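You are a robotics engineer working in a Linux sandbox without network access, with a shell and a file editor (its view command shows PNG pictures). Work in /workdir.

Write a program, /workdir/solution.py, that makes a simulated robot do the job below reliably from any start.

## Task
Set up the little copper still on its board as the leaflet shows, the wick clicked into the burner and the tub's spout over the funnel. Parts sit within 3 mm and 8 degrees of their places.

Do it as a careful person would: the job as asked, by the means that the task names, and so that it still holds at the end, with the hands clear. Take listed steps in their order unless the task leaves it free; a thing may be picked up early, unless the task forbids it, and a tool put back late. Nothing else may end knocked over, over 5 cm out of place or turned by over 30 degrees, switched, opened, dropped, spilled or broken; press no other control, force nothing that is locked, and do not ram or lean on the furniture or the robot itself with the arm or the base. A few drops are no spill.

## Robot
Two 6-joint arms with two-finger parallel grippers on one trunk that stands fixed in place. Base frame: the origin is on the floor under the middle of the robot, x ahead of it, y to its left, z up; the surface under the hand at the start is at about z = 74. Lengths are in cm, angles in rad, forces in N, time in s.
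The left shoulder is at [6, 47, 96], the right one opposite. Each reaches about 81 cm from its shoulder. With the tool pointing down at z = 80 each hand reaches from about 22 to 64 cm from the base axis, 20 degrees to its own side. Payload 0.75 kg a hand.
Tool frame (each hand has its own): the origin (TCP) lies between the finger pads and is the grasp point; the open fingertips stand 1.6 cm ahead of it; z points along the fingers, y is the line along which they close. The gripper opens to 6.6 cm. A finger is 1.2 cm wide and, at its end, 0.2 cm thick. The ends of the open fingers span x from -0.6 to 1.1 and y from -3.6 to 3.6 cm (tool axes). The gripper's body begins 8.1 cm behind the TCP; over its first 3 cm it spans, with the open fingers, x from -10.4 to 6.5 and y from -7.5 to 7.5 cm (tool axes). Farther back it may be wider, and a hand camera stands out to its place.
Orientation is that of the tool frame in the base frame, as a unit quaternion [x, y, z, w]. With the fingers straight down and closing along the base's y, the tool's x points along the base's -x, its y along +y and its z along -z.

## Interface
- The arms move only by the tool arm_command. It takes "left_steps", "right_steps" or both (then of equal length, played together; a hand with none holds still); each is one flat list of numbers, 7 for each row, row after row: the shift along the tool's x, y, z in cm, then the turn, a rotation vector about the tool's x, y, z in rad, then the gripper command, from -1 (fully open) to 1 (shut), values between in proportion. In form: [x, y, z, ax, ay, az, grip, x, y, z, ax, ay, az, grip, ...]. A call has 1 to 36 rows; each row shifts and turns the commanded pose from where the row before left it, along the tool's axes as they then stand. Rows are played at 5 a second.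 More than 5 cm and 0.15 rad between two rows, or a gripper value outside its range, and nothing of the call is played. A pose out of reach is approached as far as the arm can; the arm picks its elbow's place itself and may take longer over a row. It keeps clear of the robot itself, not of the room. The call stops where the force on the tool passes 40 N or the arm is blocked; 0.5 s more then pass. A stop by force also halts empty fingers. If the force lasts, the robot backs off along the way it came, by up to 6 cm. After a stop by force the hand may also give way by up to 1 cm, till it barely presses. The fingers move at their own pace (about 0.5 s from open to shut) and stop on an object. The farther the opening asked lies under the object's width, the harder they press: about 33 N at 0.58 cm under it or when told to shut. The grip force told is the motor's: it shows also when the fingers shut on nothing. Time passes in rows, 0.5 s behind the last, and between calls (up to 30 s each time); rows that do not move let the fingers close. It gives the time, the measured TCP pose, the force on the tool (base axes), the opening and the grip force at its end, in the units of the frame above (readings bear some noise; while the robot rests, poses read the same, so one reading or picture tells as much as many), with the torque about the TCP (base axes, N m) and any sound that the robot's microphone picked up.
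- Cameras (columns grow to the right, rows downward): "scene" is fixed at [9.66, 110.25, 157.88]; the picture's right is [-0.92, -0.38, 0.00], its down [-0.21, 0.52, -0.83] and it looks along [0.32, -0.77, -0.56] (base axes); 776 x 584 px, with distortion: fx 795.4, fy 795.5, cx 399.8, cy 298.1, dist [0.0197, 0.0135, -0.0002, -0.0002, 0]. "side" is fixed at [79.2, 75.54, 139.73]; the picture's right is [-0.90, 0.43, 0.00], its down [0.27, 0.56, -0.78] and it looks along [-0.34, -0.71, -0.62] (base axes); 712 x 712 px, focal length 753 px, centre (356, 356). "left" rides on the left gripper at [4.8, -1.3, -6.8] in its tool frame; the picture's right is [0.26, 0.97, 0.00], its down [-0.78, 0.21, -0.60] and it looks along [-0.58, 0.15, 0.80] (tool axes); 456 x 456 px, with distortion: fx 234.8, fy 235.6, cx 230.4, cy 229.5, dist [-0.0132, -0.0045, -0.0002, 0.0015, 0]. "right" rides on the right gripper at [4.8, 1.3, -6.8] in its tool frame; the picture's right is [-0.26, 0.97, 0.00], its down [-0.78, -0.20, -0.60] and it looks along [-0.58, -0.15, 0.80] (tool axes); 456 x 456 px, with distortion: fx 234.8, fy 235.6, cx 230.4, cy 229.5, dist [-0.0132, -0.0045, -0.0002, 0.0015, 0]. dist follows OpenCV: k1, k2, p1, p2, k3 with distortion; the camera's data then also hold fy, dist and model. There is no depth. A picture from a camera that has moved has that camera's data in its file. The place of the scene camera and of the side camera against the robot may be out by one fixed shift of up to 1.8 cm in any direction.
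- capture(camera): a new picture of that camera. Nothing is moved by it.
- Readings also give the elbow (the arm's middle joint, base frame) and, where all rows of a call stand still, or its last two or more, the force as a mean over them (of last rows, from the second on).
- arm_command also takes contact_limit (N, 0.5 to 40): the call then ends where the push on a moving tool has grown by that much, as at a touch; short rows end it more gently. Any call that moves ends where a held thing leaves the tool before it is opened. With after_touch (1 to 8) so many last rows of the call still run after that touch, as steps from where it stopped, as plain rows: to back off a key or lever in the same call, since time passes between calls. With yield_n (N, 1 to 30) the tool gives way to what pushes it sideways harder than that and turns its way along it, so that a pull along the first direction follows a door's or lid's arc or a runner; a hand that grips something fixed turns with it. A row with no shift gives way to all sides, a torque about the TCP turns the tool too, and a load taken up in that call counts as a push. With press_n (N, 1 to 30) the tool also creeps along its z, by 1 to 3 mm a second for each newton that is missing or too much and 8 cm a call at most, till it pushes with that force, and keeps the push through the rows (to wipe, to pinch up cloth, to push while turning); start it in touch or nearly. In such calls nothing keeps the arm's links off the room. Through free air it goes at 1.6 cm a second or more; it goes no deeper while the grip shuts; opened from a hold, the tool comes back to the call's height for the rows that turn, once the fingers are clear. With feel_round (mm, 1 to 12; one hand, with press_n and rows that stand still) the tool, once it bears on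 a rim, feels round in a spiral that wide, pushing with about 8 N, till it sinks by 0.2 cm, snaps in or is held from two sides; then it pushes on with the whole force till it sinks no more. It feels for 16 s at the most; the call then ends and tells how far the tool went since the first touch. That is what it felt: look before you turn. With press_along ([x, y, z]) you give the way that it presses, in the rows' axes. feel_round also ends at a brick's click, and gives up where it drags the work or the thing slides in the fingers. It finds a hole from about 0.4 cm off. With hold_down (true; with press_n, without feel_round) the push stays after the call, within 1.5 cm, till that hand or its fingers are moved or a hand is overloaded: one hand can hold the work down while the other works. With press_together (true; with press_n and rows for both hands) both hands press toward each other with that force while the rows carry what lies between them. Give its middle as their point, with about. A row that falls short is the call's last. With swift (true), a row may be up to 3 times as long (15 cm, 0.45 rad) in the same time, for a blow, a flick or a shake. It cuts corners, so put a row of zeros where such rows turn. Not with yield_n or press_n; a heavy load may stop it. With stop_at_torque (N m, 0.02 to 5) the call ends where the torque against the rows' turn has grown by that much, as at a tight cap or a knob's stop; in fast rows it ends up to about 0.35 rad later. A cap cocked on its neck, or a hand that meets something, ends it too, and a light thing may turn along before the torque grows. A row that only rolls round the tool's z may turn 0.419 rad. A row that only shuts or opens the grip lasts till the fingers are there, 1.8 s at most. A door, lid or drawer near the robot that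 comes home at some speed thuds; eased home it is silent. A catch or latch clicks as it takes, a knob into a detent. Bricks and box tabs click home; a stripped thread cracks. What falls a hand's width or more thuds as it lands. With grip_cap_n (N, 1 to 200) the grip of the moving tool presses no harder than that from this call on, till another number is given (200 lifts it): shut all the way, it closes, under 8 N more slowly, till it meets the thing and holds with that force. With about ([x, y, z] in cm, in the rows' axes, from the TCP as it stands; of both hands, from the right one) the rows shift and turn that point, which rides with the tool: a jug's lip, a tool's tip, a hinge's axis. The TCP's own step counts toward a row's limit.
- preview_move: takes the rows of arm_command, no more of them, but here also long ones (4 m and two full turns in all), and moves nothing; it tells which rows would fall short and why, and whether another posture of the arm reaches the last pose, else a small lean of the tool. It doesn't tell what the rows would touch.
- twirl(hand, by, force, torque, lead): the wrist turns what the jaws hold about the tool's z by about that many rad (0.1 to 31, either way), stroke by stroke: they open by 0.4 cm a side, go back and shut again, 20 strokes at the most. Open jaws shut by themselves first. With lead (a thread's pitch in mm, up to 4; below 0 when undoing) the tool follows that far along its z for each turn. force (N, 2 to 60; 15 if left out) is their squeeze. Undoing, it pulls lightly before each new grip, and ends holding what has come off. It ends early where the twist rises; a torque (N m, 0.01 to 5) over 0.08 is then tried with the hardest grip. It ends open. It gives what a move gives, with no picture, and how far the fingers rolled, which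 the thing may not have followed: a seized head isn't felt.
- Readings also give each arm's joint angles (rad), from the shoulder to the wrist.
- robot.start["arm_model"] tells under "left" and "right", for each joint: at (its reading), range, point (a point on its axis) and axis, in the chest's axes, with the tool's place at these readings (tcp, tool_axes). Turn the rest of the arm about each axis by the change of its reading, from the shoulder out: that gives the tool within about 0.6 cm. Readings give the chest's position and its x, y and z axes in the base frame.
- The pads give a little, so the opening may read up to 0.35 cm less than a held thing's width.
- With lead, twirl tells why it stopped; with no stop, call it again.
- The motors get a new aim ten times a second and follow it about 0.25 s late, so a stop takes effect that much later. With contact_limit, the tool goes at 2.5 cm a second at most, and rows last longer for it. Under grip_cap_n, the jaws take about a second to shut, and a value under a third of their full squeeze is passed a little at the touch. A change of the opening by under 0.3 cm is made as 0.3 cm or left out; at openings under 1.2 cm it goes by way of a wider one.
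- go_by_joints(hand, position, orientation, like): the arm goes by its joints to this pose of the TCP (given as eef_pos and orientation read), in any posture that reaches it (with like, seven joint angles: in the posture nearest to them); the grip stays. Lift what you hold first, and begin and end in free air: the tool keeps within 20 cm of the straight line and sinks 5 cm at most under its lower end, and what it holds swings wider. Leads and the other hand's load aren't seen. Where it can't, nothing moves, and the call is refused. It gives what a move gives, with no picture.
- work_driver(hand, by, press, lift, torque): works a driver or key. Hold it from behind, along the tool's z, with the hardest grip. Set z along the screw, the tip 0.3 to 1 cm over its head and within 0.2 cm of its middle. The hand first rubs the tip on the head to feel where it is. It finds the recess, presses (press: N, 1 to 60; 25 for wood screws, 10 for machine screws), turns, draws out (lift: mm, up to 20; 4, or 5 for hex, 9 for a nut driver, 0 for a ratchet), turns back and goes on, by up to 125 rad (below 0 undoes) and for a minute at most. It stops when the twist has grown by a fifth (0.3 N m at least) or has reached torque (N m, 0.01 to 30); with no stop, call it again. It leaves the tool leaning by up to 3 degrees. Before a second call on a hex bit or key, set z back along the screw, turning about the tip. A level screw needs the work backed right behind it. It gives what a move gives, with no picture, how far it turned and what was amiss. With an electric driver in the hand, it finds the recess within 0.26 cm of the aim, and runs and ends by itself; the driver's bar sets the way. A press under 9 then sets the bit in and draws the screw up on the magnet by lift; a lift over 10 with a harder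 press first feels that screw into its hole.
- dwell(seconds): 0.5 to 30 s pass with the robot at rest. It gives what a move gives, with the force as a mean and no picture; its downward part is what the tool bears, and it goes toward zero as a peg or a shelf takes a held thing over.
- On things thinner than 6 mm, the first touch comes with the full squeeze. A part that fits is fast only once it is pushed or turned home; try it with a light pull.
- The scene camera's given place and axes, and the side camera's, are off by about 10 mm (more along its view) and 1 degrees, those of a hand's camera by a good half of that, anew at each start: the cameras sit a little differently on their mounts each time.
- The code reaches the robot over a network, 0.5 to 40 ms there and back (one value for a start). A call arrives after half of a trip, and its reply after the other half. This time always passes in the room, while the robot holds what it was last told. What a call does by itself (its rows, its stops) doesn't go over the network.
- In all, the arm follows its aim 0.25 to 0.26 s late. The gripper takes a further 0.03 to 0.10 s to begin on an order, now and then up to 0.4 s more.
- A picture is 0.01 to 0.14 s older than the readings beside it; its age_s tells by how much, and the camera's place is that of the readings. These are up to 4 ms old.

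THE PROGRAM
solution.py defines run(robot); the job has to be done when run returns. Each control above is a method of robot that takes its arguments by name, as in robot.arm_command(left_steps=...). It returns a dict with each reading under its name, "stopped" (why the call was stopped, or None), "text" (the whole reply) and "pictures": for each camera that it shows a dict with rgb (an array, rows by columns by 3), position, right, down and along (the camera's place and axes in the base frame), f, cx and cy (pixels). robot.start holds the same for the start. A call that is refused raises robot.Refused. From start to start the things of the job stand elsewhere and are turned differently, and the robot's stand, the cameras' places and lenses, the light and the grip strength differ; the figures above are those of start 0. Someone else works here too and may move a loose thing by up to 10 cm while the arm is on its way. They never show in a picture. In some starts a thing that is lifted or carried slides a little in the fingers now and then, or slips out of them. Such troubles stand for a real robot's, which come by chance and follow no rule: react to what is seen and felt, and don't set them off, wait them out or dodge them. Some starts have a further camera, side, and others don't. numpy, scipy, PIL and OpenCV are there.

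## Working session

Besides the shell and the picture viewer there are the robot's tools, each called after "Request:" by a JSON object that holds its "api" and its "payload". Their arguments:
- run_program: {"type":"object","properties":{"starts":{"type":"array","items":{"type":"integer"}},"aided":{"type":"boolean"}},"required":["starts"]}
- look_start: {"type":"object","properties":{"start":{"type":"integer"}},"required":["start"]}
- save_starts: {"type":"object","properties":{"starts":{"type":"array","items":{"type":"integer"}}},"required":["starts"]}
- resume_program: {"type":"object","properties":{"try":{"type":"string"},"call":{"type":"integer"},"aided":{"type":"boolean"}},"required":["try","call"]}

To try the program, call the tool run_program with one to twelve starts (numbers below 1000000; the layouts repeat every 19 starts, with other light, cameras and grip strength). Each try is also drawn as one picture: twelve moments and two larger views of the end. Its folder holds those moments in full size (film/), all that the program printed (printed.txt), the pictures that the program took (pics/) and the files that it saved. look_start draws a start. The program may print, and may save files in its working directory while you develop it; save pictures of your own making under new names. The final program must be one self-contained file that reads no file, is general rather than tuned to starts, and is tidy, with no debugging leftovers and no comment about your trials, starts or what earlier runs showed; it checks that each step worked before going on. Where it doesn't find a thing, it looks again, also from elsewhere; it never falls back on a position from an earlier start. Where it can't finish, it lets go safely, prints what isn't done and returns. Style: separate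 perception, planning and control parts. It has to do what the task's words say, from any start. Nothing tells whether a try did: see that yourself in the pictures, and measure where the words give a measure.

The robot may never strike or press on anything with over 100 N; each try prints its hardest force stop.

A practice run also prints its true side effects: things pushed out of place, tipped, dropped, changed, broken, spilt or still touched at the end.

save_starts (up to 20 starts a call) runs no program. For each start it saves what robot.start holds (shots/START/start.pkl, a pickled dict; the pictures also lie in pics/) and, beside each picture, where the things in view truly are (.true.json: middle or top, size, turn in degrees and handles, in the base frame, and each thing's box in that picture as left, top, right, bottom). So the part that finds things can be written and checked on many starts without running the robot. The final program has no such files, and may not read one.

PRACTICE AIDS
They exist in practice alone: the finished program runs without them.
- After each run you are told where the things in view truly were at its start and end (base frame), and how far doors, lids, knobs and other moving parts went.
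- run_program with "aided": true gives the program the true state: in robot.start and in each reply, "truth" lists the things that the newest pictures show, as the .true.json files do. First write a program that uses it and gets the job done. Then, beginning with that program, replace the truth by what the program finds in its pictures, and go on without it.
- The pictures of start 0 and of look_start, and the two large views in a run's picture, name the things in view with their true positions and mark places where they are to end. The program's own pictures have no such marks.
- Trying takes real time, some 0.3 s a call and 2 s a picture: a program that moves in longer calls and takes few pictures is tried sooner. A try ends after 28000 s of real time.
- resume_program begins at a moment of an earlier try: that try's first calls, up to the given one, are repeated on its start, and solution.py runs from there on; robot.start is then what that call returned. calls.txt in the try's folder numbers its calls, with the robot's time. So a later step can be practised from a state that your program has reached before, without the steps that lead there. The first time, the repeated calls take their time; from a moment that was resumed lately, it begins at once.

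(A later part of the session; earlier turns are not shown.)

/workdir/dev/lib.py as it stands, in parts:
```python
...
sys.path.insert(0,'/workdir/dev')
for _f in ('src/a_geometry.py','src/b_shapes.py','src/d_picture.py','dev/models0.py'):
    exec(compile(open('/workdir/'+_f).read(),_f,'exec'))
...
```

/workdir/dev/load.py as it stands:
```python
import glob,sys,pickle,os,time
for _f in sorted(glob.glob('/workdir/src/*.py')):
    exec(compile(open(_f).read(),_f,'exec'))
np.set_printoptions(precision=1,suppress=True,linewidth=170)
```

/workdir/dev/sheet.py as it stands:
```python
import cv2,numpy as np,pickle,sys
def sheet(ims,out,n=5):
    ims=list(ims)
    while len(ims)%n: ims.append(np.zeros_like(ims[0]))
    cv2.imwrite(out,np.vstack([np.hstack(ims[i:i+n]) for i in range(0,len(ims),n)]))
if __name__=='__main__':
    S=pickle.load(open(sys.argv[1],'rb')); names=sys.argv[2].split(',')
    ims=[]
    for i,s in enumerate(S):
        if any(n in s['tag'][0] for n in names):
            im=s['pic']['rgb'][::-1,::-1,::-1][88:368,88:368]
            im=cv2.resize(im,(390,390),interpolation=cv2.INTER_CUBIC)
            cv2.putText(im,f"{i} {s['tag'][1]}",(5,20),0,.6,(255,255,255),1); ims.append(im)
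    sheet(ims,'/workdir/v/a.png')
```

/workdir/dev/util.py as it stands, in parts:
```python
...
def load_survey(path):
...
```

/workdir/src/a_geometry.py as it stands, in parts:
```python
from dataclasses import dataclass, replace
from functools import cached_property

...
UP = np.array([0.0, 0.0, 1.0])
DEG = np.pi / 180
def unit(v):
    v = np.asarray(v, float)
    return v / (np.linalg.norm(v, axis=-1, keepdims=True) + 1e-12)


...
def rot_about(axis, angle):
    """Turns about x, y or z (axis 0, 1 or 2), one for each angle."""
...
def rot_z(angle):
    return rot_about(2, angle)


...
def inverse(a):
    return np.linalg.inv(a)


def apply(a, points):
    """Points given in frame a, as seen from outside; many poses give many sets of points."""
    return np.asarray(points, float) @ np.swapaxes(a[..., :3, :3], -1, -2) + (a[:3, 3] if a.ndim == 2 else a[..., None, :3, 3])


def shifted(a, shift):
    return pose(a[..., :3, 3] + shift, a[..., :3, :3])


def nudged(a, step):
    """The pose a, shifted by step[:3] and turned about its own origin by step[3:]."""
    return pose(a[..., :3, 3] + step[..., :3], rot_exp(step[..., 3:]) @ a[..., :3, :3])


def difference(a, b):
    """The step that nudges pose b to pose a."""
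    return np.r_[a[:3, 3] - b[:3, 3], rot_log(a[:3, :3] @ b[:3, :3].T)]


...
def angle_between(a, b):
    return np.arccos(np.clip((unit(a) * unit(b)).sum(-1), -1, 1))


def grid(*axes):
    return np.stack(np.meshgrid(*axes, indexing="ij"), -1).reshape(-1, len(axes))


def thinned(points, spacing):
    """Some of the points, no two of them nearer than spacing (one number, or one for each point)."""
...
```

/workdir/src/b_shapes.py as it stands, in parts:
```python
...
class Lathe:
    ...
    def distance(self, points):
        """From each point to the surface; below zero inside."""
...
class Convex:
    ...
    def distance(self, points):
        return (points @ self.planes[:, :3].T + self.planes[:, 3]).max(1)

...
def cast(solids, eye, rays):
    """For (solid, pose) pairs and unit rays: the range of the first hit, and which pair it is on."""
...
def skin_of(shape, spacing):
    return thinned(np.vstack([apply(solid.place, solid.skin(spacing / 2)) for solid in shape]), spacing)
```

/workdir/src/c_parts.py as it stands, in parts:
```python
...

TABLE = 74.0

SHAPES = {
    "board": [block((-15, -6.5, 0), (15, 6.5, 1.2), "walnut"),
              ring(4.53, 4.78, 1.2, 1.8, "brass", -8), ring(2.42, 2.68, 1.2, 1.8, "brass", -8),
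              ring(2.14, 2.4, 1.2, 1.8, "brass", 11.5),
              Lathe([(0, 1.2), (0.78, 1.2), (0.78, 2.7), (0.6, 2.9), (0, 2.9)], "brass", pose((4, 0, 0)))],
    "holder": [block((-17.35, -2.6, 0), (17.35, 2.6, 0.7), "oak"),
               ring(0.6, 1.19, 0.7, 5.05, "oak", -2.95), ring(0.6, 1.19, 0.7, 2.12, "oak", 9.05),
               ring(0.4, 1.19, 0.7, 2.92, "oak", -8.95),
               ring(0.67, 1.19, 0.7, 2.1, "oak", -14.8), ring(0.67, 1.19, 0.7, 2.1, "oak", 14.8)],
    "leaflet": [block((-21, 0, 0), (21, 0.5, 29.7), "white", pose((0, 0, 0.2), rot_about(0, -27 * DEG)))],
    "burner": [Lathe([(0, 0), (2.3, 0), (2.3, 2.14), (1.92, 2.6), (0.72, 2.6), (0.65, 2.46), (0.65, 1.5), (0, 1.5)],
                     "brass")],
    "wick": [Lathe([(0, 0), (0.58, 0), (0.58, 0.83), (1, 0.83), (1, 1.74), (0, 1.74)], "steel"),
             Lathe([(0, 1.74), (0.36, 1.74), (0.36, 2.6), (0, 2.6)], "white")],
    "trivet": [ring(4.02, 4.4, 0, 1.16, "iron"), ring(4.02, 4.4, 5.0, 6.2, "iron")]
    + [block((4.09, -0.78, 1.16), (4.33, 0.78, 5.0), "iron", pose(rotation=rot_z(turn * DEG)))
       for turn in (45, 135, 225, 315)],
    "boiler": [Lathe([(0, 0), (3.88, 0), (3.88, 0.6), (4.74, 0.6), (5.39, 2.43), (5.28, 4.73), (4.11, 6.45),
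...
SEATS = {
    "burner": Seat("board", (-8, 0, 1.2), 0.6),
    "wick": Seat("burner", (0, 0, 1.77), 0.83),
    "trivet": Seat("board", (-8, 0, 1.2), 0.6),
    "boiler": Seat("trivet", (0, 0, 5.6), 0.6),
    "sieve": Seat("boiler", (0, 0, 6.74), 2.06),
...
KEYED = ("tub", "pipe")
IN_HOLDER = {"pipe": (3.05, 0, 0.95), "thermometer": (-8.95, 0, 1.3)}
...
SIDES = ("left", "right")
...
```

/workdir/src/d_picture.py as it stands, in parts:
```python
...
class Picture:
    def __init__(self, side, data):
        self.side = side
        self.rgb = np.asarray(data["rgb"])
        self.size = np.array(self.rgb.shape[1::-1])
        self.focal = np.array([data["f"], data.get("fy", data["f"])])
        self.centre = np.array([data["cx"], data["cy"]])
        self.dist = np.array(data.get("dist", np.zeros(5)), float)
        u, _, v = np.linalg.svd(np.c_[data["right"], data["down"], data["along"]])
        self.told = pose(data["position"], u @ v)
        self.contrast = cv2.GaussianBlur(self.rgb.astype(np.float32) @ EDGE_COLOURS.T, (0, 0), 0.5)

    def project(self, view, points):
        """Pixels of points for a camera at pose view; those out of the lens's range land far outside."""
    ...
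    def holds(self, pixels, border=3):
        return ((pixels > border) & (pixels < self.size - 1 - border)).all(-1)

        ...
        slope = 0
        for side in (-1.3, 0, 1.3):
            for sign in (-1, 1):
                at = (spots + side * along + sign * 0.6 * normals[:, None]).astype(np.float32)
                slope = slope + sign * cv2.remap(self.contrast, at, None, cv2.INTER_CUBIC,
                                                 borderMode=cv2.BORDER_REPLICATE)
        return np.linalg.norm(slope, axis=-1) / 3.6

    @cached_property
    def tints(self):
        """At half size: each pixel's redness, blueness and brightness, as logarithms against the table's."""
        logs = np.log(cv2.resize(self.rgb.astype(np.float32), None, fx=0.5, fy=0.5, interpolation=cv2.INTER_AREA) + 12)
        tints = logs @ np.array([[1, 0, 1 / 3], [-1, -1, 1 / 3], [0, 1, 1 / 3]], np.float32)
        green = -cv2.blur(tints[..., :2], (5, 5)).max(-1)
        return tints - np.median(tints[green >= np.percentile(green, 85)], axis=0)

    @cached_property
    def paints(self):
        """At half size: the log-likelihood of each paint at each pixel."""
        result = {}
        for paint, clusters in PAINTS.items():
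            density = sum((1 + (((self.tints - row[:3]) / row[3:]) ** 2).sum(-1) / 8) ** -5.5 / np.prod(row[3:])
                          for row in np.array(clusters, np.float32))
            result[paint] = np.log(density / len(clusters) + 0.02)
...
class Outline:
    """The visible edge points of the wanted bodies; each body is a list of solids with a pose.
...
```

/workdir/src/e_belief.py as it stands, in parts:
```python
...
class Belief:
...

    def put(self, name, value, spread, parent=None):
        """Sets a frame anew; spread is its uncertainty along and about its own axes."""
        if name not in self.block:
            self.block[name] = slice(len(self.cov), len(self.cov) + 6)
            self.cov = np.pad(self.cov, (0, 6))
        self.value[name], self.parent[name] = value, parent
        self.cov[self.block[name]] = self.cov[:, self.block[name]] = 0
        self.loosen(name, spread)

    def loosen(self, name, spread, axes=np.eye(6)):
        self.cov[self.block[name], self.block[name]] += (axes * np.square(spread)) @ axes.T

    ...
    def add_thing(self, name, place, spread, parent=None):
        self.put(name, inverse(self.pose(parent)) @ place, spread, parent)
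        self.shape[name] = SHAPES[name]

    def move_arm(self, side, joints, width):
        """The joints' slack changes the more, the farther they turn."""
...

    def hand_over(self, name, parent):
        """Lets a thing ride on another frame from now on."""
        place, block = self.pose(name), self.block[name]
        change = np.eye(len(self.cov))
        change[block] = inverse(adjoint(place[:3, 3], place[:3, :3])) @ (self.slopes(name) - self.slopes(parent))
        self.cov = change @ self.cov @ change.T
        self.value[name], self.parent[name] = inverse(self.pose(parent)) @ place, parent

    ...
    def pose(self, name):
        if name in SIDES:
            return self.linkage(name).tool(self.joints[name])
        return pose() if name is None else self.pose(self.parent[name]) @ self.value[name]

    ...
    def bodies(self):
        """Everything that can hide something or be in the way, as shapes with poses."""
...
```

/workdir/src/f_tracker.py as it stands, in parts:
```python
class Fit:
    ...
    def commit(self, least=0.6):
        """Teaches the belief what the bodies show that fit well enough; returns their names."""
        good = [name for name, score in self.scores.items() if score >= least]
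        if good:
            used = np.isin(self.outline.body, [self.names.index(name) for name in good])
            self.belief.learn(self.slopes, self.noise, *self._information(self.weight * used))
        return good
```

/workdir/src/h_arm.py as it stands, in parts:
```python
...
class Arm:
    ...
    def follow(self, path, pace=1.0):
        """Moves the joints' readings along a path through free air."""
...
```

```bash
cd /workdir; python - <<'E'
s=open('src/c_parts.py').read()
s=s.replace('''(21, 0.5, 29.7), "white"''','''(21, 0.5, 29.7), "paper"''')
s=s.replace('''TABLE = 74.0
''','''TABLE = 74.0
TABLE_SPAN = np.array([(23.5, -64.0), (90.0, 74.0)])

# Clusters of redness, blueness and brightness against the table: three means, then three spreads.
PAINTS = {
    "table": [(0.01, 0.0, -0.03, 0.03, 0.02, 0.12), (0.04, 0.01, -0.2, 0.04, 0.03, 0.25)],
    "brass": [(0.49, -0.58, -0.7, 0.12, 0.15, 0.3), (0.39, -0.42, 0.06, 0.04, 0.08, 0.23)],
    "copper": [(0.55, -0.2, -0.11, 0.11, 0.09, 0.41), (0.71, -0.28, -0.19, 0.05, 0.05, 0.21),
               (0.87, -0.4, -0.82, 0.24, 0.11, 0.27)],
    "glass": [(0.02, 0.33, -0.48, 0.09, 0.13, 0.26)],
    "iron": [(0.16, 0.09, -0.73, 0.04, 0.04, 0.31)],
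    "oak": [(0.4, -0.17, 0.11, 0.04, 0.04, 0.23)],
    "walnut": [(0.47, -0.02, -0.2, 0.04, 0.04, 0.16)],
    "steel": [(0.18, 0.13, 0.3, 0.04, 0.04, 0.25)],
    "white": [(0.18, 0.16, 0.75, 0.04, 0.04, 0.17)],
    "paper": [(0.31, 0.06, 0.2, 0.09, 0.05, 0.32), (0.17, 0.16, 0.77, 0.03, 0.04, 0.17)],
    "robot": [(0.19, 0.16, -0.62, 0.03, 0.03, 0.35)],
}
''')
open('src/c_parts.py','w').write(s)
s=open('src/d_picture.py').read()
s=s.replace('''        self.side = side
''','''        self.side = side
        self.arms = {}
''')
open('src/d_picture.py','w').write(s)
s=open('src/e_belief.py').read()
s=s.replace('''    def hand_over(self''','''    def recall(self, picture):
        """Puts the arms as they stood for this picture."""
        for side, (joints, width) in picture.arms.items():
            self.move_arm(side, joints, width)

    def forget(self, name):
        self.shape.pop(name, None)

    def hand_over(self''')
open('src/e_belief.py','w').write(s)
s=open('src/a_geometry.py').read()
s=s.replace('''from dataclasses import dataclass, replace
from functools import cached_property''','''from copy import copy
from dataclasses import dataclass, replace
from functools import cache, cached_property''')
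open('src/a_geometry.py','w').write(s)
s=open('src/e_belief.py').read()
s=s.replace('''    def put(self''','''    def branch(self):
        """A copy to try something on."""
        other = copy(self)
        other.__dict__ = {key: item.copy() for key, item in self.__dict__.items()}
        return other

    def put(self''')
open('src/e_belief.py','w').write(s)
E
cat > src/g_finder.py <<'E'

# =====================================================================================
# Perception: finding a thing whose pose is unknown, first by its colours, then by its edges
# =====================================================================================


@cache
def paint_spots(name):
    """About a hundred points on a thing, and the paint that each shows from above."""
    shape = SHAPES[name]
    points = skin_of(shape, 0.22 * np.sqrt(max(solid.reach for solid in shape)))
    points = points[np.random.default_rng(0).permutation(len(points))[:110]]
    eye = np.array([0, 0, 100.0])
    seen = cast([(solid, solid.place) for solid in shape], eye, unit(points * 0.99 - eye))[1]
    own = np.argmin([np.abs(solid.distance(apply(inverse(solid.place), points))) for solid in shape], axis=0)
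    flat = np.ptp(points[:, 2]) < 2
    return points, np.array([solid.paint for solid in shape])[np.where(flat & (seen >= 0), seen, own)]


@cache
def resting_poses(name):
    """Upright, then the other ways in which a part can lie on the table: where its middle is lowest."""
    points = skin_of(SHAPES[name], 0.25)
    turns = rot_about(0, np.arange(0, 360, 2) * DEG)
    lows = (points @ turns[:, 2].T).min(0)
    heights = turns[:, 2] @ points.mean(0) - lows
    stable = (heights < np.roll(heights, 1)) & (heights < np.roll(heights, -1))
    stable[0] = True
    stable[91:] &= name in KEYED
    return pose(np.outer(TABLE - lows[stable], UP), turns[stable])


class Clues:
    """What a picture's colours show that the known things do not explain."""

    def __init__(self, belief, picture):
        belief.recall(picture)
        self.picture, self.view = picture, belief.pose((picture.side, "camera"))
        solids = [(solid, place @ solid.place) for name, (shape, place) in belief.bodies().items()
                  if name != (picture.side, "palm") for solid in shape]
        eye, (columns, rows) = self.view[:3, 3], picture.size // 4
        rays = picture.rays(self.view, grid(np.arange(rows), np.arange(columns))[:, ::-1] * 4 + 1.5)
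        depth, which = cast(solids, eye, rays)
        ground = (eye + rays * (eye[2] - TABLE) / np.maximum(-rays[:, 2:], 1e-3))[:, :2]
        depth[((ground < TABLE_SPAN[0]) | (ground > TABLE_SPAN[1])).any(1)] = 0
        shown = np.array([solid.paint for solid, _ in solids] + ["table"])[which]

        def spread(values):
            wide = cv2.dilate(values.reshape(rows, columns).astype(np.float32), np.ones((3, 3)))
            return cv2.resize(wide, picture.tints.shape[1::-1], interpolation=cv2.INTER_NEAREST)

        self.depth = -spread(-np.minimum(depth, 1e3))
        self.explained = picture.paints["table"]
        for paint in set(shown):
            self.explained = np.maximum(self.explained, np.where(spread(shown == paint), picture.paints[paint], -9))

    def gain(self, paint):
        return cv2.GaussianBlur(np.clip((self.picture.paints[paint] - self.explained) / 3, -1, 1), (0, 0), 0.6)

    def guesses(self, name, rests, count, dice):
        """Poses that put a spot of the thing onto a pixel of its main paint."""
        points, paints = paint_spots(name)
        gain = self.gain(max(sorted(set(paints)), key=list(paints).count))
        pixels = np.argwhere((gain > 0.4) & (self.depth > 12))[:, ::-1] * 2 + 0.5
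        if not len(pixels):
            return np.zeros((0, 4, 4))
        rays = self.picture.rays(self.view, dice.choice(pixels, count))
        poses = pose(rotation=rot_z(dice.uniform(0, 2 * np.pi, count))) @ dice.choice(rests, count)
        spots = apply(poses, dice.choice(points, (count, 1)))[:, 0]
        return shifted(poses, self.view[:3, 3] + rays * (spots[:, 2:] - self.view[2, 3]) / rays[:, 2:] - spots)

    def weigh(self, name, poses):
        """For each pose: the mean gain of the thing's spots, and the share of them in plain view."""
        points, paints = paint_spots(name)
        points = apply(poses, points)
        pixels = self.picture.project(self.view, points)
        x, y = np.moveaxis(np.clip(pixels, 0, self.picture.size - 1).astype(int) // 2, -1, 0)
        plain = self.picture.holds(pixels) & (np.linalg.norm(points - self.view[:3, 3], axis=-1) < self.depth[y, x] + 1)
        kinds, kind = np.unique(paints, return_inverse=True)
        gains = np.array([self.gain(paint) for paint in kinds])
        return np.array([(gains[kind, y, x] * plain).mean(-1), plain.mean(-1)])


class Finder:
    """Looks for one thing in some pictures."""

    def __init__(self, belief, pictures, name):
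        self.name, self.pictures = name, pictures
        self.belief = belief.branch()
        self.belief.forget(name)
        self.clues = [Clues(self.belief, picture) for picture in pictures]
        self.dice = np.random.default_rng(0)

    def fill(self, poses):
        gain, plain = sum(clues.weigh(self.name, poses) for clues in self.clues)
        return gain / (plain + 0.5)

    def likely_poses(self, rests, loose, near=None, count=5):
        """The best few distinct poses by colour; loose ones may also rise and lean."""
        middle = paint_spots(self.name)[0].mean(0)
        poses = np.vstack([clues.guesses(self.name, rests, 2400 // len(self.clues), self.dice) for clues in self.clues])
        if near is not None:
            poses = poses[np.linalg.norm(poses[:, :2, 3] - near[:2], axis=1) < near[2]]
        if not len(poses):
            return []
        poses = poses[np.argsort(-self.fill(poses))]
        centres = apply(poses, middle[None])[:, 0]
        best = poses[np.isin(centres[:, 0], thinned(centres, 1.5)[:2 * count, 0])]
        size = np.linalg.norm(paint_spots(self.name)[0] - middle, axis=1).mean()
        for scale in np.geomspace(0.3 * size, 0.15, 6):
            steps = self.dice.normal(size=(len(best), 40, 6)) * scale * [1, 1, loose, loose / size, loose / size, 1 / size]
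            steps[:, :8] = np.outer(np.arange(8) * np.pi / 4, np.eye(6)[5])
            trials = nudged((best @ pose(middle)).repeat(40, 0), steps.reshape(-1, 6)) @ pose(-middle)
            fills = self.fill(trials).reshape(-1, 40)
            best = trials.reshape(-1, 40, 4, 4)[np.arange(len(best)), fills.argmax(1)]
        order = np.argsort(-fills.max(1))
        best = best[order[fills.max(1)[order] > 0.05]]
        centres = apply(best, middle[None])[:, 0]
        return list(best[np.isin(centres[:, 0], thinned(centres, 1.0)[:count, 0])])

    def check(self, place, spread):
        """Fits a pose to the edges in each picture; returns a mark, and the belief that would follow."""
        belief = self.belief.branch()
        belief.add_thing(self.name, place, np.zeros(6))
        belief.loosen(self.name, spread, np.kron(np.eye(2), place[:3, :3].T))
        plain = np.array([clues.weigh(self.name, place[None])[1, 0] for clues in self.clues])
        total = weight = 0.0
        for index in np.argsort(-plain)[:min(4, (plain > 0.25).sum())]:
            belief.recall(self.pictures[index])
            fit = Fit(belief, self.pictures[index], [self.name])
            fit.commit()
            total, weight = total + plain[index] * fit.scores.get(self.name, 0), weight + plain[index]
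        edges, fill = total / (weight + 0.05), self.fill(belief.pose(self.name)[None])[0]
        return edges, fill, belief
E
cat > dev/t5.py <<'E'
exec(open('/workdir/dev/util.py').read())
for n in SEATS: print(n,[(int(round(angle_between(r[:3,2],UP)/DEG)),round(r[2,3]-74,1)) for r in resting_poses(n)],end='; ')
print()
ORDER='board holder pipe leaflet boiler tub trivet pillar coil helmet burner flask thermometer sieve funnel wick'.split()
for k in map(int,sys.argv[1:]):
    D,B,at,T=load_survey(f'/workdir/runs/016_start{k}/survey.pkl'); pics=[]
    for s in D['shots']: s['P'].arms={h:(s['joints'][h],s['width'][h]) for h in SIDES}; pics.append(s['P'])
    for n in ORDER:
        t0=time.time(); F=Finder(B,pics,n); t1=time.time()
        R=resting_poses(n) if n=='wick' else pose((0,0,74))[None]
        C=F.likely_poses(R,0); t2=time.time()
        if n in('board','holder'): C=C[:3]+[c@pose(rotation=rot_z(np.pi)) for c in C[:3]]
        if n in IN_HOLDER: C=[B.pose('holder')@pose(IN_HOLDER[n])]+C
        res=[F.check(c,(.8,.8,.01,.002,.002,.1) if n!='wick' else (.5,.5,.1,.1,.1,.4)) for c in C]; t3=time.time()
        best=max(res,key=lambda r:r[0]+r[1]*.5); B=best[2]; e=difference(B.pose(n),T[n])
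        print(k,n.ljust(8),'err',e[:3],int(e[5]/DEG) if n in('board','holder','pipe','tub','leaflet','wick') else '',' '.join(('*' if r is best else '')+'%.2f/%.2f'%r[:2] for r in res),'t %.1f %.1f %.1f'%(t1-t0,t2-t1,t3-t2))
E
python dev/t5.py 19 27
```

```text
burner [(0, np.float64(0.0)), (90, np.float64(2.3)), (180, np.float64(2.6))]; wick [(0, np.float64(0.0)), (68, np.float64(0.5)), (130, np.float64(1.9))]; trivet [(0, np.float64(0.0)), (90, np.float64(4.4)), (180, np.float64(6.2))]; boiler [(0, np.float64(0.0)), (70, np.float64(4.2)), (94, np.float64(5.6)), (124, np.float64(7.0)), (180, np.float64(8.8))]; sieve [(0, np.float64(0.0)), (118, np.float64(2.0)), (180, np.float64(3.2))]; helmet [(0, np.float64(0.0)), (82, np.float64(2.5)), (118, np.float64(3.9)), (180, np.float64(6.6))]; flask [(0, np.float64(0.0)), (90, np.float64(2.0)), (180, np.float64(5.6))]; funnel [(0, np.float64(0.0)), (56, np.float64(0.4)), (180, np.float64(3.1))]; pillar [(0, np.float64(0.0)), (88, np.float64(2.4)), (152, np.float64(8.1)), (180, np.float64(8.5))]; tub [(0, np.float64(0.0)), (90, np.float64(3.6)), (180, np.float64(7.8)), (90, np.float64(3.6))]; coil [(0, np.float64(0.0)), (94, np.float64(3.3)), (180, np.float64(8.4))]; pipe [(0, np.float64(0.0)), (92, np.float64(1.1)), (180, np.float64(9.1)), (92, np.float64(1.1))]; thermometer [(0, np.float64(0.0)), (56, np.float64(0.3)), (90, np.float64(1.9)), (180, np.float64(3.4))]; 
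19 board    err [ 0.3 -0.9 -0. ] 0 *0.92/0.64 0.58/0.58 0.51/0.50 0.59/0.59 0.92/0.63 0.49/0.38 t 0.2 0.6 1.6
19 holder   err [-9.2 50.6  0. ] -3 *0.51/0.68 0.49/0.67 0.50/0.65 0.49/0.64 0.50/0.63 0.48/0.59 t 0.1 0.7 0.7
19 pipe     err [-0.5 -0.8 -1. ] -1 0.43/-0.34 0.92/0.78 *0.93/0.79 0.92/0.79 0.73/0.77 0.74/0.78 t 0.1 0.5 0.8
19 leaflet  err [ 1.2 -1.2 -0. ] 179 *0.72/0.64 0.70/0.62 0.53/0.55 0.46/0.60 0.00/0.55 t 0.1 0.7 0.4
19 boiler   err [ 0.  -0.8 -0. ]  *0.91/0.74 0.46/0.48 0.46/0.46 0.43/0.41 t 0.1 0.5 0.4
19 tub      err [-0.4 -0.9  0. ] -1 *0.92/0.50 0.47/0.54 0.47/0.51 0.40/0.47 0.36/0.45 t 0.1 0.5 0.5
19 trivet   err [-21.9 -18.5  -0. ]  0.62/0.45 0.62/0.45 *0.65/0.46 0.65/0.38 0.47/0.45 t 0.1 0.5 0.5
19 pillar   err [-0.4 -0.6  0. ]  *0.92/0.76 0.53/0.73 0.54/0.72 0.56/0.68 0.53/0.60 t 0.1 0.5 0.6
19 coil     err [ 0.  -0.6 -0. ]  *0.90/0.77 0.51/0.57 0.48/0.61 0.74/0.48 0.42/0.56 t 0.1 0.5 0.5
19 helmet   err [ 0.1 -0.4  0. ]  0.51/0.67 *0.88/0.69 0.60/0.64 0.56/0.66 0.54/0.51 t 0.1 0.5 0.5
19 burner   err [ -7.6 -35.8  -0. ]  0.54/0.79 *0.57/0.78 0.61/0.66 0.34/0.67 0.60/0.61 t 0.1 0.5 0.5
19 flask    err [-0.2 -0.5 -0. ]  *0.89/0.66 0.56/0.59 0.50/0.56 0.45/0.54 0.36/0.28 t 0.1 0.5 0.5
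19 thermometer err [38.1 11.9  0. ]  0.56/-0.59 0.70/0.73 *0.76/0.71 0.73/0.70 0.62/0.70 0.57/0.70 t 0.1 0.5 0.5
19 sieve    err [ 0.2 -0.5 -0. ]  *0.89/0.62 0.54/0.67 0.52/0.67 0.54/0.64 0.51/0.62 t 0.1 0.5 0.4
19 funnel   err [26.3 90.6 -0. ]  0.55/0.68 *0.61/0.63 0.53/0.71 0.54/0.68 0.43/0.67 t 0.1 0.5 0.4
19 wick     err [ 10.2 -50.8  -1. ] -58 0.58/0.77 0.47/0.77 *0.72/0.71 0.59/0.67 0.28/0.73 t 0.1 0.5 0.4
27 board    err [ 0.1  0.  -0. ] 0 *0.94/0.53 0.93/0.49 0.65/0.56 0.71/0.53 0.64/0.33 0.57/0.34 t 0.3 0.5 1.4
27 holder   err [ 0.3  0.2 -0. ] 0 0.92/0.64 0.84/0.58 0.44/0.57 0.84/0.59 *0.92/0.64 0.42/0.50 t 0.1 0.5 1.0
27 pipe     err [ 0.1  0.2 -0.1] 0 *0.95/0.38 0.63/0.67 0.64/0.68 0.66/0.58 0.59/0.65 0.51/0.65 t 0.1 0.5 0.9
27 leaflet  err [ 2.8 -0.6 -0. ] -178 *0.82/0.66 0.63/0.69 0.39/0.66 0.37/0.66 0.50/0.64 t 0.1 0.5 0.8
27 boiler   err [ 0.5  0.  -0. ]  *0.87/0.76 0.41/0.55 0.42/0.55 0.60/0.42 t 0.1 0.5 0.5
27 tub      err [ 0.2 -0.2  0. ] 82 *0.94/0.67 0.46/0.56 0.54/0.55 0.47/0.55 0.53/0.44 t 0.1 0.5 0.5
27 trivet   err [ 28.7 -89.7   0. ]  0.49/0.72 *0.50/0.72 0.46/0.70 0.50/0.70 0.43/0.66 t 0.1 0.5 0.8
27 pillar   err [ 0.3 -0.1  0. ]  *0.91/0.70 0.47/0.58 0.42/0.58 0.41/0.57 0.37/0.57 t 0.1 0.5 0.3
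27 coil     err [ 0.1 -0.   0. ]  *0.92/0.75 0.52/0.61 0.44/0.59 0.56/0.59 0.47/0.59 t 0.1 0.5 0.4
27 helmet   err [ 0.9  0.1 -0. ]  *0.92/0.71 0.42/0.66 0.43/0.65 0.47/0.65 0.43/0.64 t 0.1 0.4 0.4
27 burner   err [  -1.  -101.8    0. ]  0.49/0.61 *0.55/0.60 0.41/0.60 0.47/0.59 0.50/0.59 t 0.1 0.4 0.2
27 flask    err [ -5.7 -33.2   0. ]  0.50/0.75 *0.52/0.75 t 0.1 0.4 0.2
27 thermometer err [ 25.9 -21.1   0. ]  0.65/-0.65 0.62/0.73 0.62/0.74 0.57/0.74 0.40/0.65 *0.75/0.66 t 0.1 0.5 0.5
27 sieve    err [  44.6 -113.8    0. ]  *0.60/0.71 0.55/0.79 0.52/0.79 t 0.1 0.5 0.3
27 funnel   err [37.1 46.4  0. ]  0.56/0.72 0.56/0.73 0.70/0.67 *0.72/0.67 0.57/0.66 t 0.1 0.5 0.4
27 wick     err [ 47.5 -78.4  -0.7] -102 0.56/0.77 0.60/0.76 *0.66/0.75 0.72/0.55 0.58/0.70 t 0.1 0.5 0.5
```

```bash
cd /workdir; sed -i 's/^TABLE_SPAN = .*/TABLE_SPAN = np.array([(29.0, -52.0), (88.0, 62.0)])/' src/c_parts.py
python - <<'E'
s=open('src/d_picture.py').read()
s=s.replace('''    @cached_property
    def edge_maps(self):''','''    @cached_property
    def table_top(self):
        """At half size: the convex hull of the table's colour."""
        green = cv2.erode((self.paints["table"] > 5).astype(np.uint8), np.ones((5, 5)))
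        return cv2.fillConvexPoly(green, cv2.convexHull(cv2.findNonZero(green)), 1) > 0 if green.any() else green > 0

    @cached_property
    def edge_maps(self):''')
open('src/d_picture.py','w').write(s)
s=open('src/g_finder.py').read()
a=s.index('@cache\ndef paint_spots');b=s.index('@cache\ndef resting')
s=s[:a]+'''@cache
def paint_spots(name):
    """About a hundred points that each show their paint from above, a few at least on each solid."""
    shape, dice, spots = SHAPES[name], np.random.default_rng(0), []
    skins = [skin_of([solid], 0.3 + solid.reach / 20) for solid in shape]
    shares = np.array([len(skin) * (0.3 + solid.reach / 20) ** 2 for skin, solid in zip(skins, shape)])
    for solid, skin, share in zip(shape, skins, shares / shares.sum()):
        spots += [(point, solid.paint) for point in dice.permutation(skin)[:int(7 + 80 * share)]]
    return tuple(np.array(column) for column in zip(*spots))


'''+s[b:]
s=s.replace('''About a hundred points that each show their paint from above, a few at least on each solid.''','''About a hundred points on a thing, a few at least on each of its solids, and their paints.''')
s=s.replace('''        depth[((ground < TABLE_SPAN[0]) | (ground > TABLE_SPAN[1])).any(1)] = 0
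''','''        outside = ((ground < TABLE_SPAN[0]) | (ground > TABLE_SPAN[1])).any(1)
        depth[outside & ~picture.table_top[::2, ::2].ravel()] = 0
''')
s=s.replace('''

class Finder:''','''
    def spill(self, name, place, view):
        """The share of a thing's outline beyond which its paint goes on."""
        outline = Outline(self.picture, view, {name: (SHAPES[name], place)}, [name])
        pixels = outline.pixels + 2.9 * outline.normals
        if not len(pixels):
            return 0.0
        missed = cast([(solid, place @ solid.place) for solid in SHAPES[name]], view[:3, 3],
                      self.picture.rays(view, pixels))[1] < 0
        x, y = pixels.T.astype(int) // 2
        counted = missed & (self.depth[y, x] > 12)
        return (self.gain(main_paint(name))[y, x] > 0.3)[counted].sum() / (counted.sum() + 3)


class Finder:''')
s=s.replace('''        points, paints = paint_spots(name)
        gain = self.gain(max(sorted(set(paints)), key=list(paints).count))
''','''        points, gain = paint_spots(name)[0], self.gain(main_paint(name))
''')
s=s.replace('''@cache
def resting''','''def main_paint(name):
    return SHAPES[name][0].paint


@cache
def resting''')
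a=s.index('    def check(')
s=s[:a]+'''    def turned(self, place):
        """The two turns of a pose about the upright that suit the colours best."""
        middle = pose(apply(place, SHAPES[self.name][0].middle))
        poses = middle @ pose(rotation=rot_z(np.arange(0, 360, 4) * DEG)) @ inverse(middle) @ place
        fills = self.fill(poses)
        peaks = np.flatnonzero(fills >= np.max([np.roll(fills, shift) for shift in range(-6, 7)], axis=0))
        return list(poses[peaks[np.argsort(-fills[peaks])[:2]]])

    def check(self, place, spread):
        """Fits a pose to the edges in the clearest pictures; returns a mark, and the belief that would follow."""
        belief = self.belief.branch()
        belief.add_thing(self.name, place, np.zeros(6))
        belief.loosen(self.name, spread, np.kron(np.eye(2), place[:3, :3].T))
        plain = np.array([clues.weigh(self.name, place[None])[1, 0] for clues in self.clues])
        marks = [(0, 0, 0, 0.05)]
        for index in np.argsort(-plain)[:min(4, (plain > 0.25).sum())]:
            clues, picture = self.clues[index], self.pictures[index]
            belief.recall(picture)
            fit = Fit(belief, picture, [self.name])
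            fit.commit()
            seen = clues.view @ inverse(belief.pose((picture.side, "camera"))) @ belief.pose(self.name)
            gain, share = clues.weigh(self.name, seen[None])[:, 0]
            if self.name in fit.scores:
                marks.append((fit.scores[self.name], gain / (share + 0.01), clues.spill(self.name, seen, clues.view), share))
        marks = np.array(marks)
        edges, fill, spill = np.average(marks[:, :3], axis=0, weights=marks[:, 3])
        self.last = (edges, fill, spill)
        return edges + 0.3 * fill - 0.5 * spill, belief
'''
open('src/g_finder.py','w').write(s)
E
cat > dev/t5.py <<'E'
exec(open('/workdir/dev/util.py').read())
ORDER='board holder pipe leaflet boiler tub trivet pillar coil helmet burner flask thermometer sieve funnel wick'.split()
for k in map(int,sys.argv[2:]):
    D,B,at,T=load_survey(f'/workdir/runs/016_start{k}/survey.pkl'); pics=[]; t0=time.time(); line=''
    for s in D['shots']: s['P'].arms={h:(s['joints'][h],s['width'][h]) for h in SIDES}; pics.append(s['P'])
    for n in ORDER:
        F=Finder(B,pics,n)
        R=resting_poses(n) if n=='wick' else pose((0,0,74))[None]
        C=F.likely_poses(R,0)
        if n in IN_HOLDER: C=[B.pose('holder')@pose(IN_HOLDER[n])]+C
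        sp=(.8,.8,.01,.002,.002,.1) if n!='wick' else (.5,.5,.1,.1,.1,.4)
        res=[F.check(c,sp)+(F.last,) for c in C]
        res+=[F.check(c,sp)+(F.last,) for c in F.turned(max(res,key=lambda r:r[0])[1].pose(n))]
        best=max(res,key=lambda r:r[0]); B=best[1]; e=difference(B.pose(n),T[n]); eb=difference(B.pose('board'),T['board'])
        wrong=[r[0] for r in res if np.linalg.norm(difference(r[1].pose(n),T[n])[:3])>2.5]
        bad=np.linalg.norm(e[:3]-eb[:3])>1.2 or (n in('board','holder','pipe','tub') and abs(e[5])>.1)
        line+=' %s %d/%d'%(n[:3],100*best[0],100*max(wrong+[0]))
        if bad or sys.argv[1]=='v': print(k,n.ljust(8),'err',e[:3],int(e[5]/DEG) if n in('board','holder','pipe','tub','leaflet','wick') else '',' '.join(('*' if r is best else '')+'%d/%d/%d'%tuple(100*np.array(r[2])) for r in res))
    print(k,line,round(time.time()-t0),flush=True)
E
export OMP_NUM_THREADS=1; (python dev/t5.py q 19 20 21 22 23 > /tmp/a.txt 2>&1 &  python dev/t5.py q 24 25 26 27 28 > /tmp/b.txt 2>&1; wait); cat /tmp/a.txt /tmp/b.txt
```

```text
19 trivet   err [32.3 -2.6  0. ]  60/62/40 59/63/39 43/82/55 51/65/51 *60/63/40 59/65/39
19 thermometer err [  4.6 -36.7  -0. ]  67/-92/0 72/75/52 69/75/51 96/79/0 90/75/0 0/0/0 *95/84/0 95/79/0
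19 funnel   err [31.3 49.3  0. ]  67/86/58 53/79/49 47/94/85 46/93/68 *68/86/57 68/85/58
19 wick     err [  7.8 -15.   -0.9] 92 72/90/46 53/94/83 46/94/87 42/94/79 0/0/0 *76/91/53 75/90/54
19  boa 116/0 hol 114/64 pip 111/53 lea 103/68 boi 117/54 tub 110/66 tri 59/59 pil 117/55 coi 115/83 hel 114/51 bur 112/0 fla 111/40 the 121/121 sie 113/39 fun 66/66 wic 77/77 22
20 leaflet  err [ 8.9  0.3 -0. ] 156 61/69/53 *70/75/41 61/85/52 62/70/30 60/77/77 71/75/44 47/73/65
20 trivet   err [32.3 -6.3  0. ]  65/65/70 49/80/74 49/79/78 *66/64/71 62/63/70
20 thermometer err [ 7.  17.2 -0. ]  65/-93/0 79/82/80 71/96/88 67/90/83 *79/77/75 68/76/69
20 sieve    err [ 10.3 -20.9   0. ]  66/78/64 67/95/77 67/94/78 *68/95/77
20 funnel   err [36.4 15.6 -0. ]  53/96/77 65/33/47 60/83/48 64/93/79 *63/82/44 60/80/44 61/81/43
20 wick     err [20.5  0.   0.9] 94 78/88/56 75/88/52 52/95/79 82/72/87 83/92/86 78/88/63 *81/77/44
20  boa 116/0 hol 115/56 pip 105/41 lea 72/72 boi 110/67 tub 115/0 tri 50/50 pil 112/68 coi 116/82 hel 112/69 bur 104/62 fla 114/62 the 64/64 sie 58/58 fun 65/65 wic 82/82 23
21 leaflet  err [ 6.  -0.3 -0. ] 164 64/82/57 63/83/59 65/83/54 54/85/50 58/89/87 49/79/56 *73/79/29
21 trivet   err [ 39.4 -40.8   0. ]  45/87/77 *45/86/67 48/88/79 45/86/67 45/80/72
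21 thermometer err [ 7.7 20.1  0. ]  64/-91/0 73/95/83 72/93/77 71/96/78 78/94/85 76/95/84 75/95/86 *79/94/86
21 sieve    err [ 29.3 -41.5  -0. ]  62/86/67 60/95/62 49/93/60 *61/95/62 61/94/62
21 funnel   err [31.7 22.5  0. ]  51/94/70 75/19/50 59/55/52 60/56/46 45/94/86 *71/37/52 71/26/51
21 wick     err [ 9.9  6.7 -0.5] 110 51/92/69 69/46/48 *69/84/29 77/58/30 76/81/50 77/70/38 66/84/36
21  boa 115/0 hol 109/78 pip 110/46 lea 82/82 boi 115/64 tub 111/0 tri 37/37 pil 113/54 coi 105/77 hel 112/63 bur 110/0 fla 110/78 the 64/64 sie 58/58 fun 57/57 wic 80/80 23
22 leaflet  err [ 3.1  2.2 -0. ] 171 62/92/76 66/90/63 69/90/62 70/82/61 64/85/85 *72/88/57 0/0/0
22 trivet   err [ 42.5 -43.2   0. ]  45/85/81 45/85/81 *48/83/81
22 thermometer err [-13.2 -31.7   0. ]  63/-91/0 98/85/1 55/93/45 92/88/0 58/78/52 0/0/0 *98/85/0 98/85/1
22 funnel   err [21.8  0.6 -0. ]  69/25/36 49/92/53 80/19/49 66/52/15 83/30/52 *70/49/12 69/50/13
22 wick     err [ 8.8  8.8 -0.4] -44 76/79/42 79/-5/36 84/55/50 *82/47/34 57/79/39 76/36/47 76/35/36
22  boa 118/0 hol 112/87 pip 114/51 lea 69/69 boi 115/57 tub 115/58 tri 32/32 pil 114/60 coi 118/81 hel 117/65 bur 103/73 fla 112/87 the 123/123 sie 118/59 fun 79/79 wic 79/79 22
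23 leaflet  err [ 1.7 -0.3 -0. ] 0 61/71/38 71/66/18 62/87/73 59/87/76 59/82/66 71/62/10 *69/66/8
23 thermometer err [-17.9  12.9   0. ]  67/-91/0 64/62/24 67/84/43 58/91/52 94/87/0 85/70/0 *94/87/0 94/86/0
23 sieve    err [ 48.  -58.6  -0. ]  *57/85/55 56/94/74 59/92/69 56/94/81 58/92/71 55/91/58 51/89/57
23 funnel   err [ 37.7 -27.7  -0. ]  57/85/51 65/92/77 57/91/72 61/92/77 60/54/33 *60/64/35
23 wick     err [25.8  0.6 -1. ] -93 *76/76/30 65/72/41 71/92/59 75/74/31 75/87/50 72/90/46 74/92/47
23  boa 118/79 hol 111/95 pip 107/48 lea 84/63 boi 120/59 tub 112/0 tri 105/54 pil 115/76 coi 106/83 hel 118/73 bur 114/0 fla 110/55 the 120/120 sie 55/55 fun 62/62 wic 83/83 20
24 thermometer err [  7.3 -32.4   0. ]  67/-93/0 81/78/3 95/82/3 41/82/34 0/0/0 40/86/50 *96/83/3 96/84/6
24 funnel   err [-6.7 32.2 -0. ]  41/90/48 43/87/34 42/86/49 0/0/0 90/39/0 89/39/0 *90/41/0
24 wick     err [31.9 -2.5  0.9] -48 42/91/52 48/90/52 61/90/38 48/86/50 77/60/45 *78/58/42 73/51/39
24  boa 115/74 hol 112/91 pip 105/60 lea 108/69 boi 109/54 tub 116/71 tri 97/0 pil 116/60 coi 115/71 hel 117/56 bur 107/0 fla 116/85 the 119/119 sie 112/58 fun 102/102 wic 74/74 21
25 leaflet  err [2.2 0.9 0. ] 179 *82/85/4 77/84/5 61/88/84 60/85/62 81/85/3 0/0/0
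25 thermometer err [-12.9 -47.9  -0. ]  62/-95/0 51/92/75 48/91/72 54/91/78 93/90/6 96/81/1 *96/82/0 96/82/2
25 funnel   err [47.3 18.2 -0. ]  62/52/14 *65/56/19 62/82/59 49/88/74
25 wick     err [ -1.3 -27.9   0.9] -7 58/92/51 61/86/55 52/90/57 62/66/25 *72/93/53 69/74/49
25  boa 116/0 hol 110/49 pip 109/58 lea 105/100 boi 114/59 tub 112/61 tri 89/69 pil 112/61 coi 111/76 hel 113/54 bur 106/0 fla 115/72 the 121/121 sie 120/82 fun 72/72 wic 73/73 21
26 thermometer err [-23.3 -40.6   0. ]  56/-91/0 97/80/3 66/85/39 56/94/81 62/84/45 53/93/60 *97/80/3 96/80/3
26 funnel   err [44.9 40.4  0. ]  47/94/87 44/94/84 45/93/64 44/92/70 46/93/66 *48/93/68
26 wick     err [ 44.4 -42.6  -0.5] 99 38/94/87 45/94/86 *52/94/83 32/94/86 42/94/82 52/94/83 42/94/82
26  boa 117/0 hol 113/91 pip 113/43 lea 109/83 boi 114/0 tub 110/0 tri 98/62 pil 117/67 coi 116/76 hel 118/58 bur 109/0 fla 113/56 the 119/119 sie 110/29 fun 42/42 wic 39/39 21
27 tub      err [0.1 0.1 0. ] 76 66/60/51 *94/78/4 93/71/5 92/76/6 86/56/4 94/78/4 94/71/5
27 trivet   err [37.7 -7.3 -0. ]  57/75/74 55/76/69 61/70/76 57/74/81 56/72/71 *58/73/71
27 thermometer err [ 23.8 -22.4  -0. ]  66/-91/0 70/68/45 68/93/71 63/93/83 68/93/84 56/94/85 79/69/42 *80/65/42
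27 sieve    err [ 39.7 -47.8  -0. ]  55/94/84 37/94/84 *69/94/84 58/91/82 0/0/0 69/94/84 57/93/78
27 funnel   err [27.8 56.2  0. ]  *52/-2/7 49/94/86 47/93/74 0/0/0 0/0/0
27 wick     err [36.   9.  -1.3] -97 *77/86/35 58/86/66 78/51/45 50/94/86 55/94/84 66/56/23 61/66/30
27  boa 115/0 hol 115/87 pip 110/50 lea 110/57 boi 116/64 tub 115/59 tri 44/44 pil 113/62 coi 116/83 hel 116/79 bur 102/0 fla 117/58 the 79/79 sie 55/55 fun 47/47 wic 85/85 21
28 thermometer err [  6.4 -34.2  -0.8]  93/82/0 96/82/1 51/94/75 57/90/42 42/94/78 47/93/50 96/85/3 *96/84/1
28 funnel   err [45.  49.3  0. ]  47/94/86 40/94/81 *45/93/68 45/93/68 45/93/68
28 wick     err [ 53.6 -39.3  -0.5] -25 38/94/85 32/94/86 *48/94/81 25/94/85 45/94/86 48/94/81 43/94/82
28  boa 117/0 hol 109/39 pip 107/48 lea 101/63 boi 113/61 tub 110/46 tri 95/46 pil 112/62 coi 105/74 hel 117/53 bur 102/0 fla 111/42 the 121/121 sie 112/35 fun 40/40 wic 36/36 20
```

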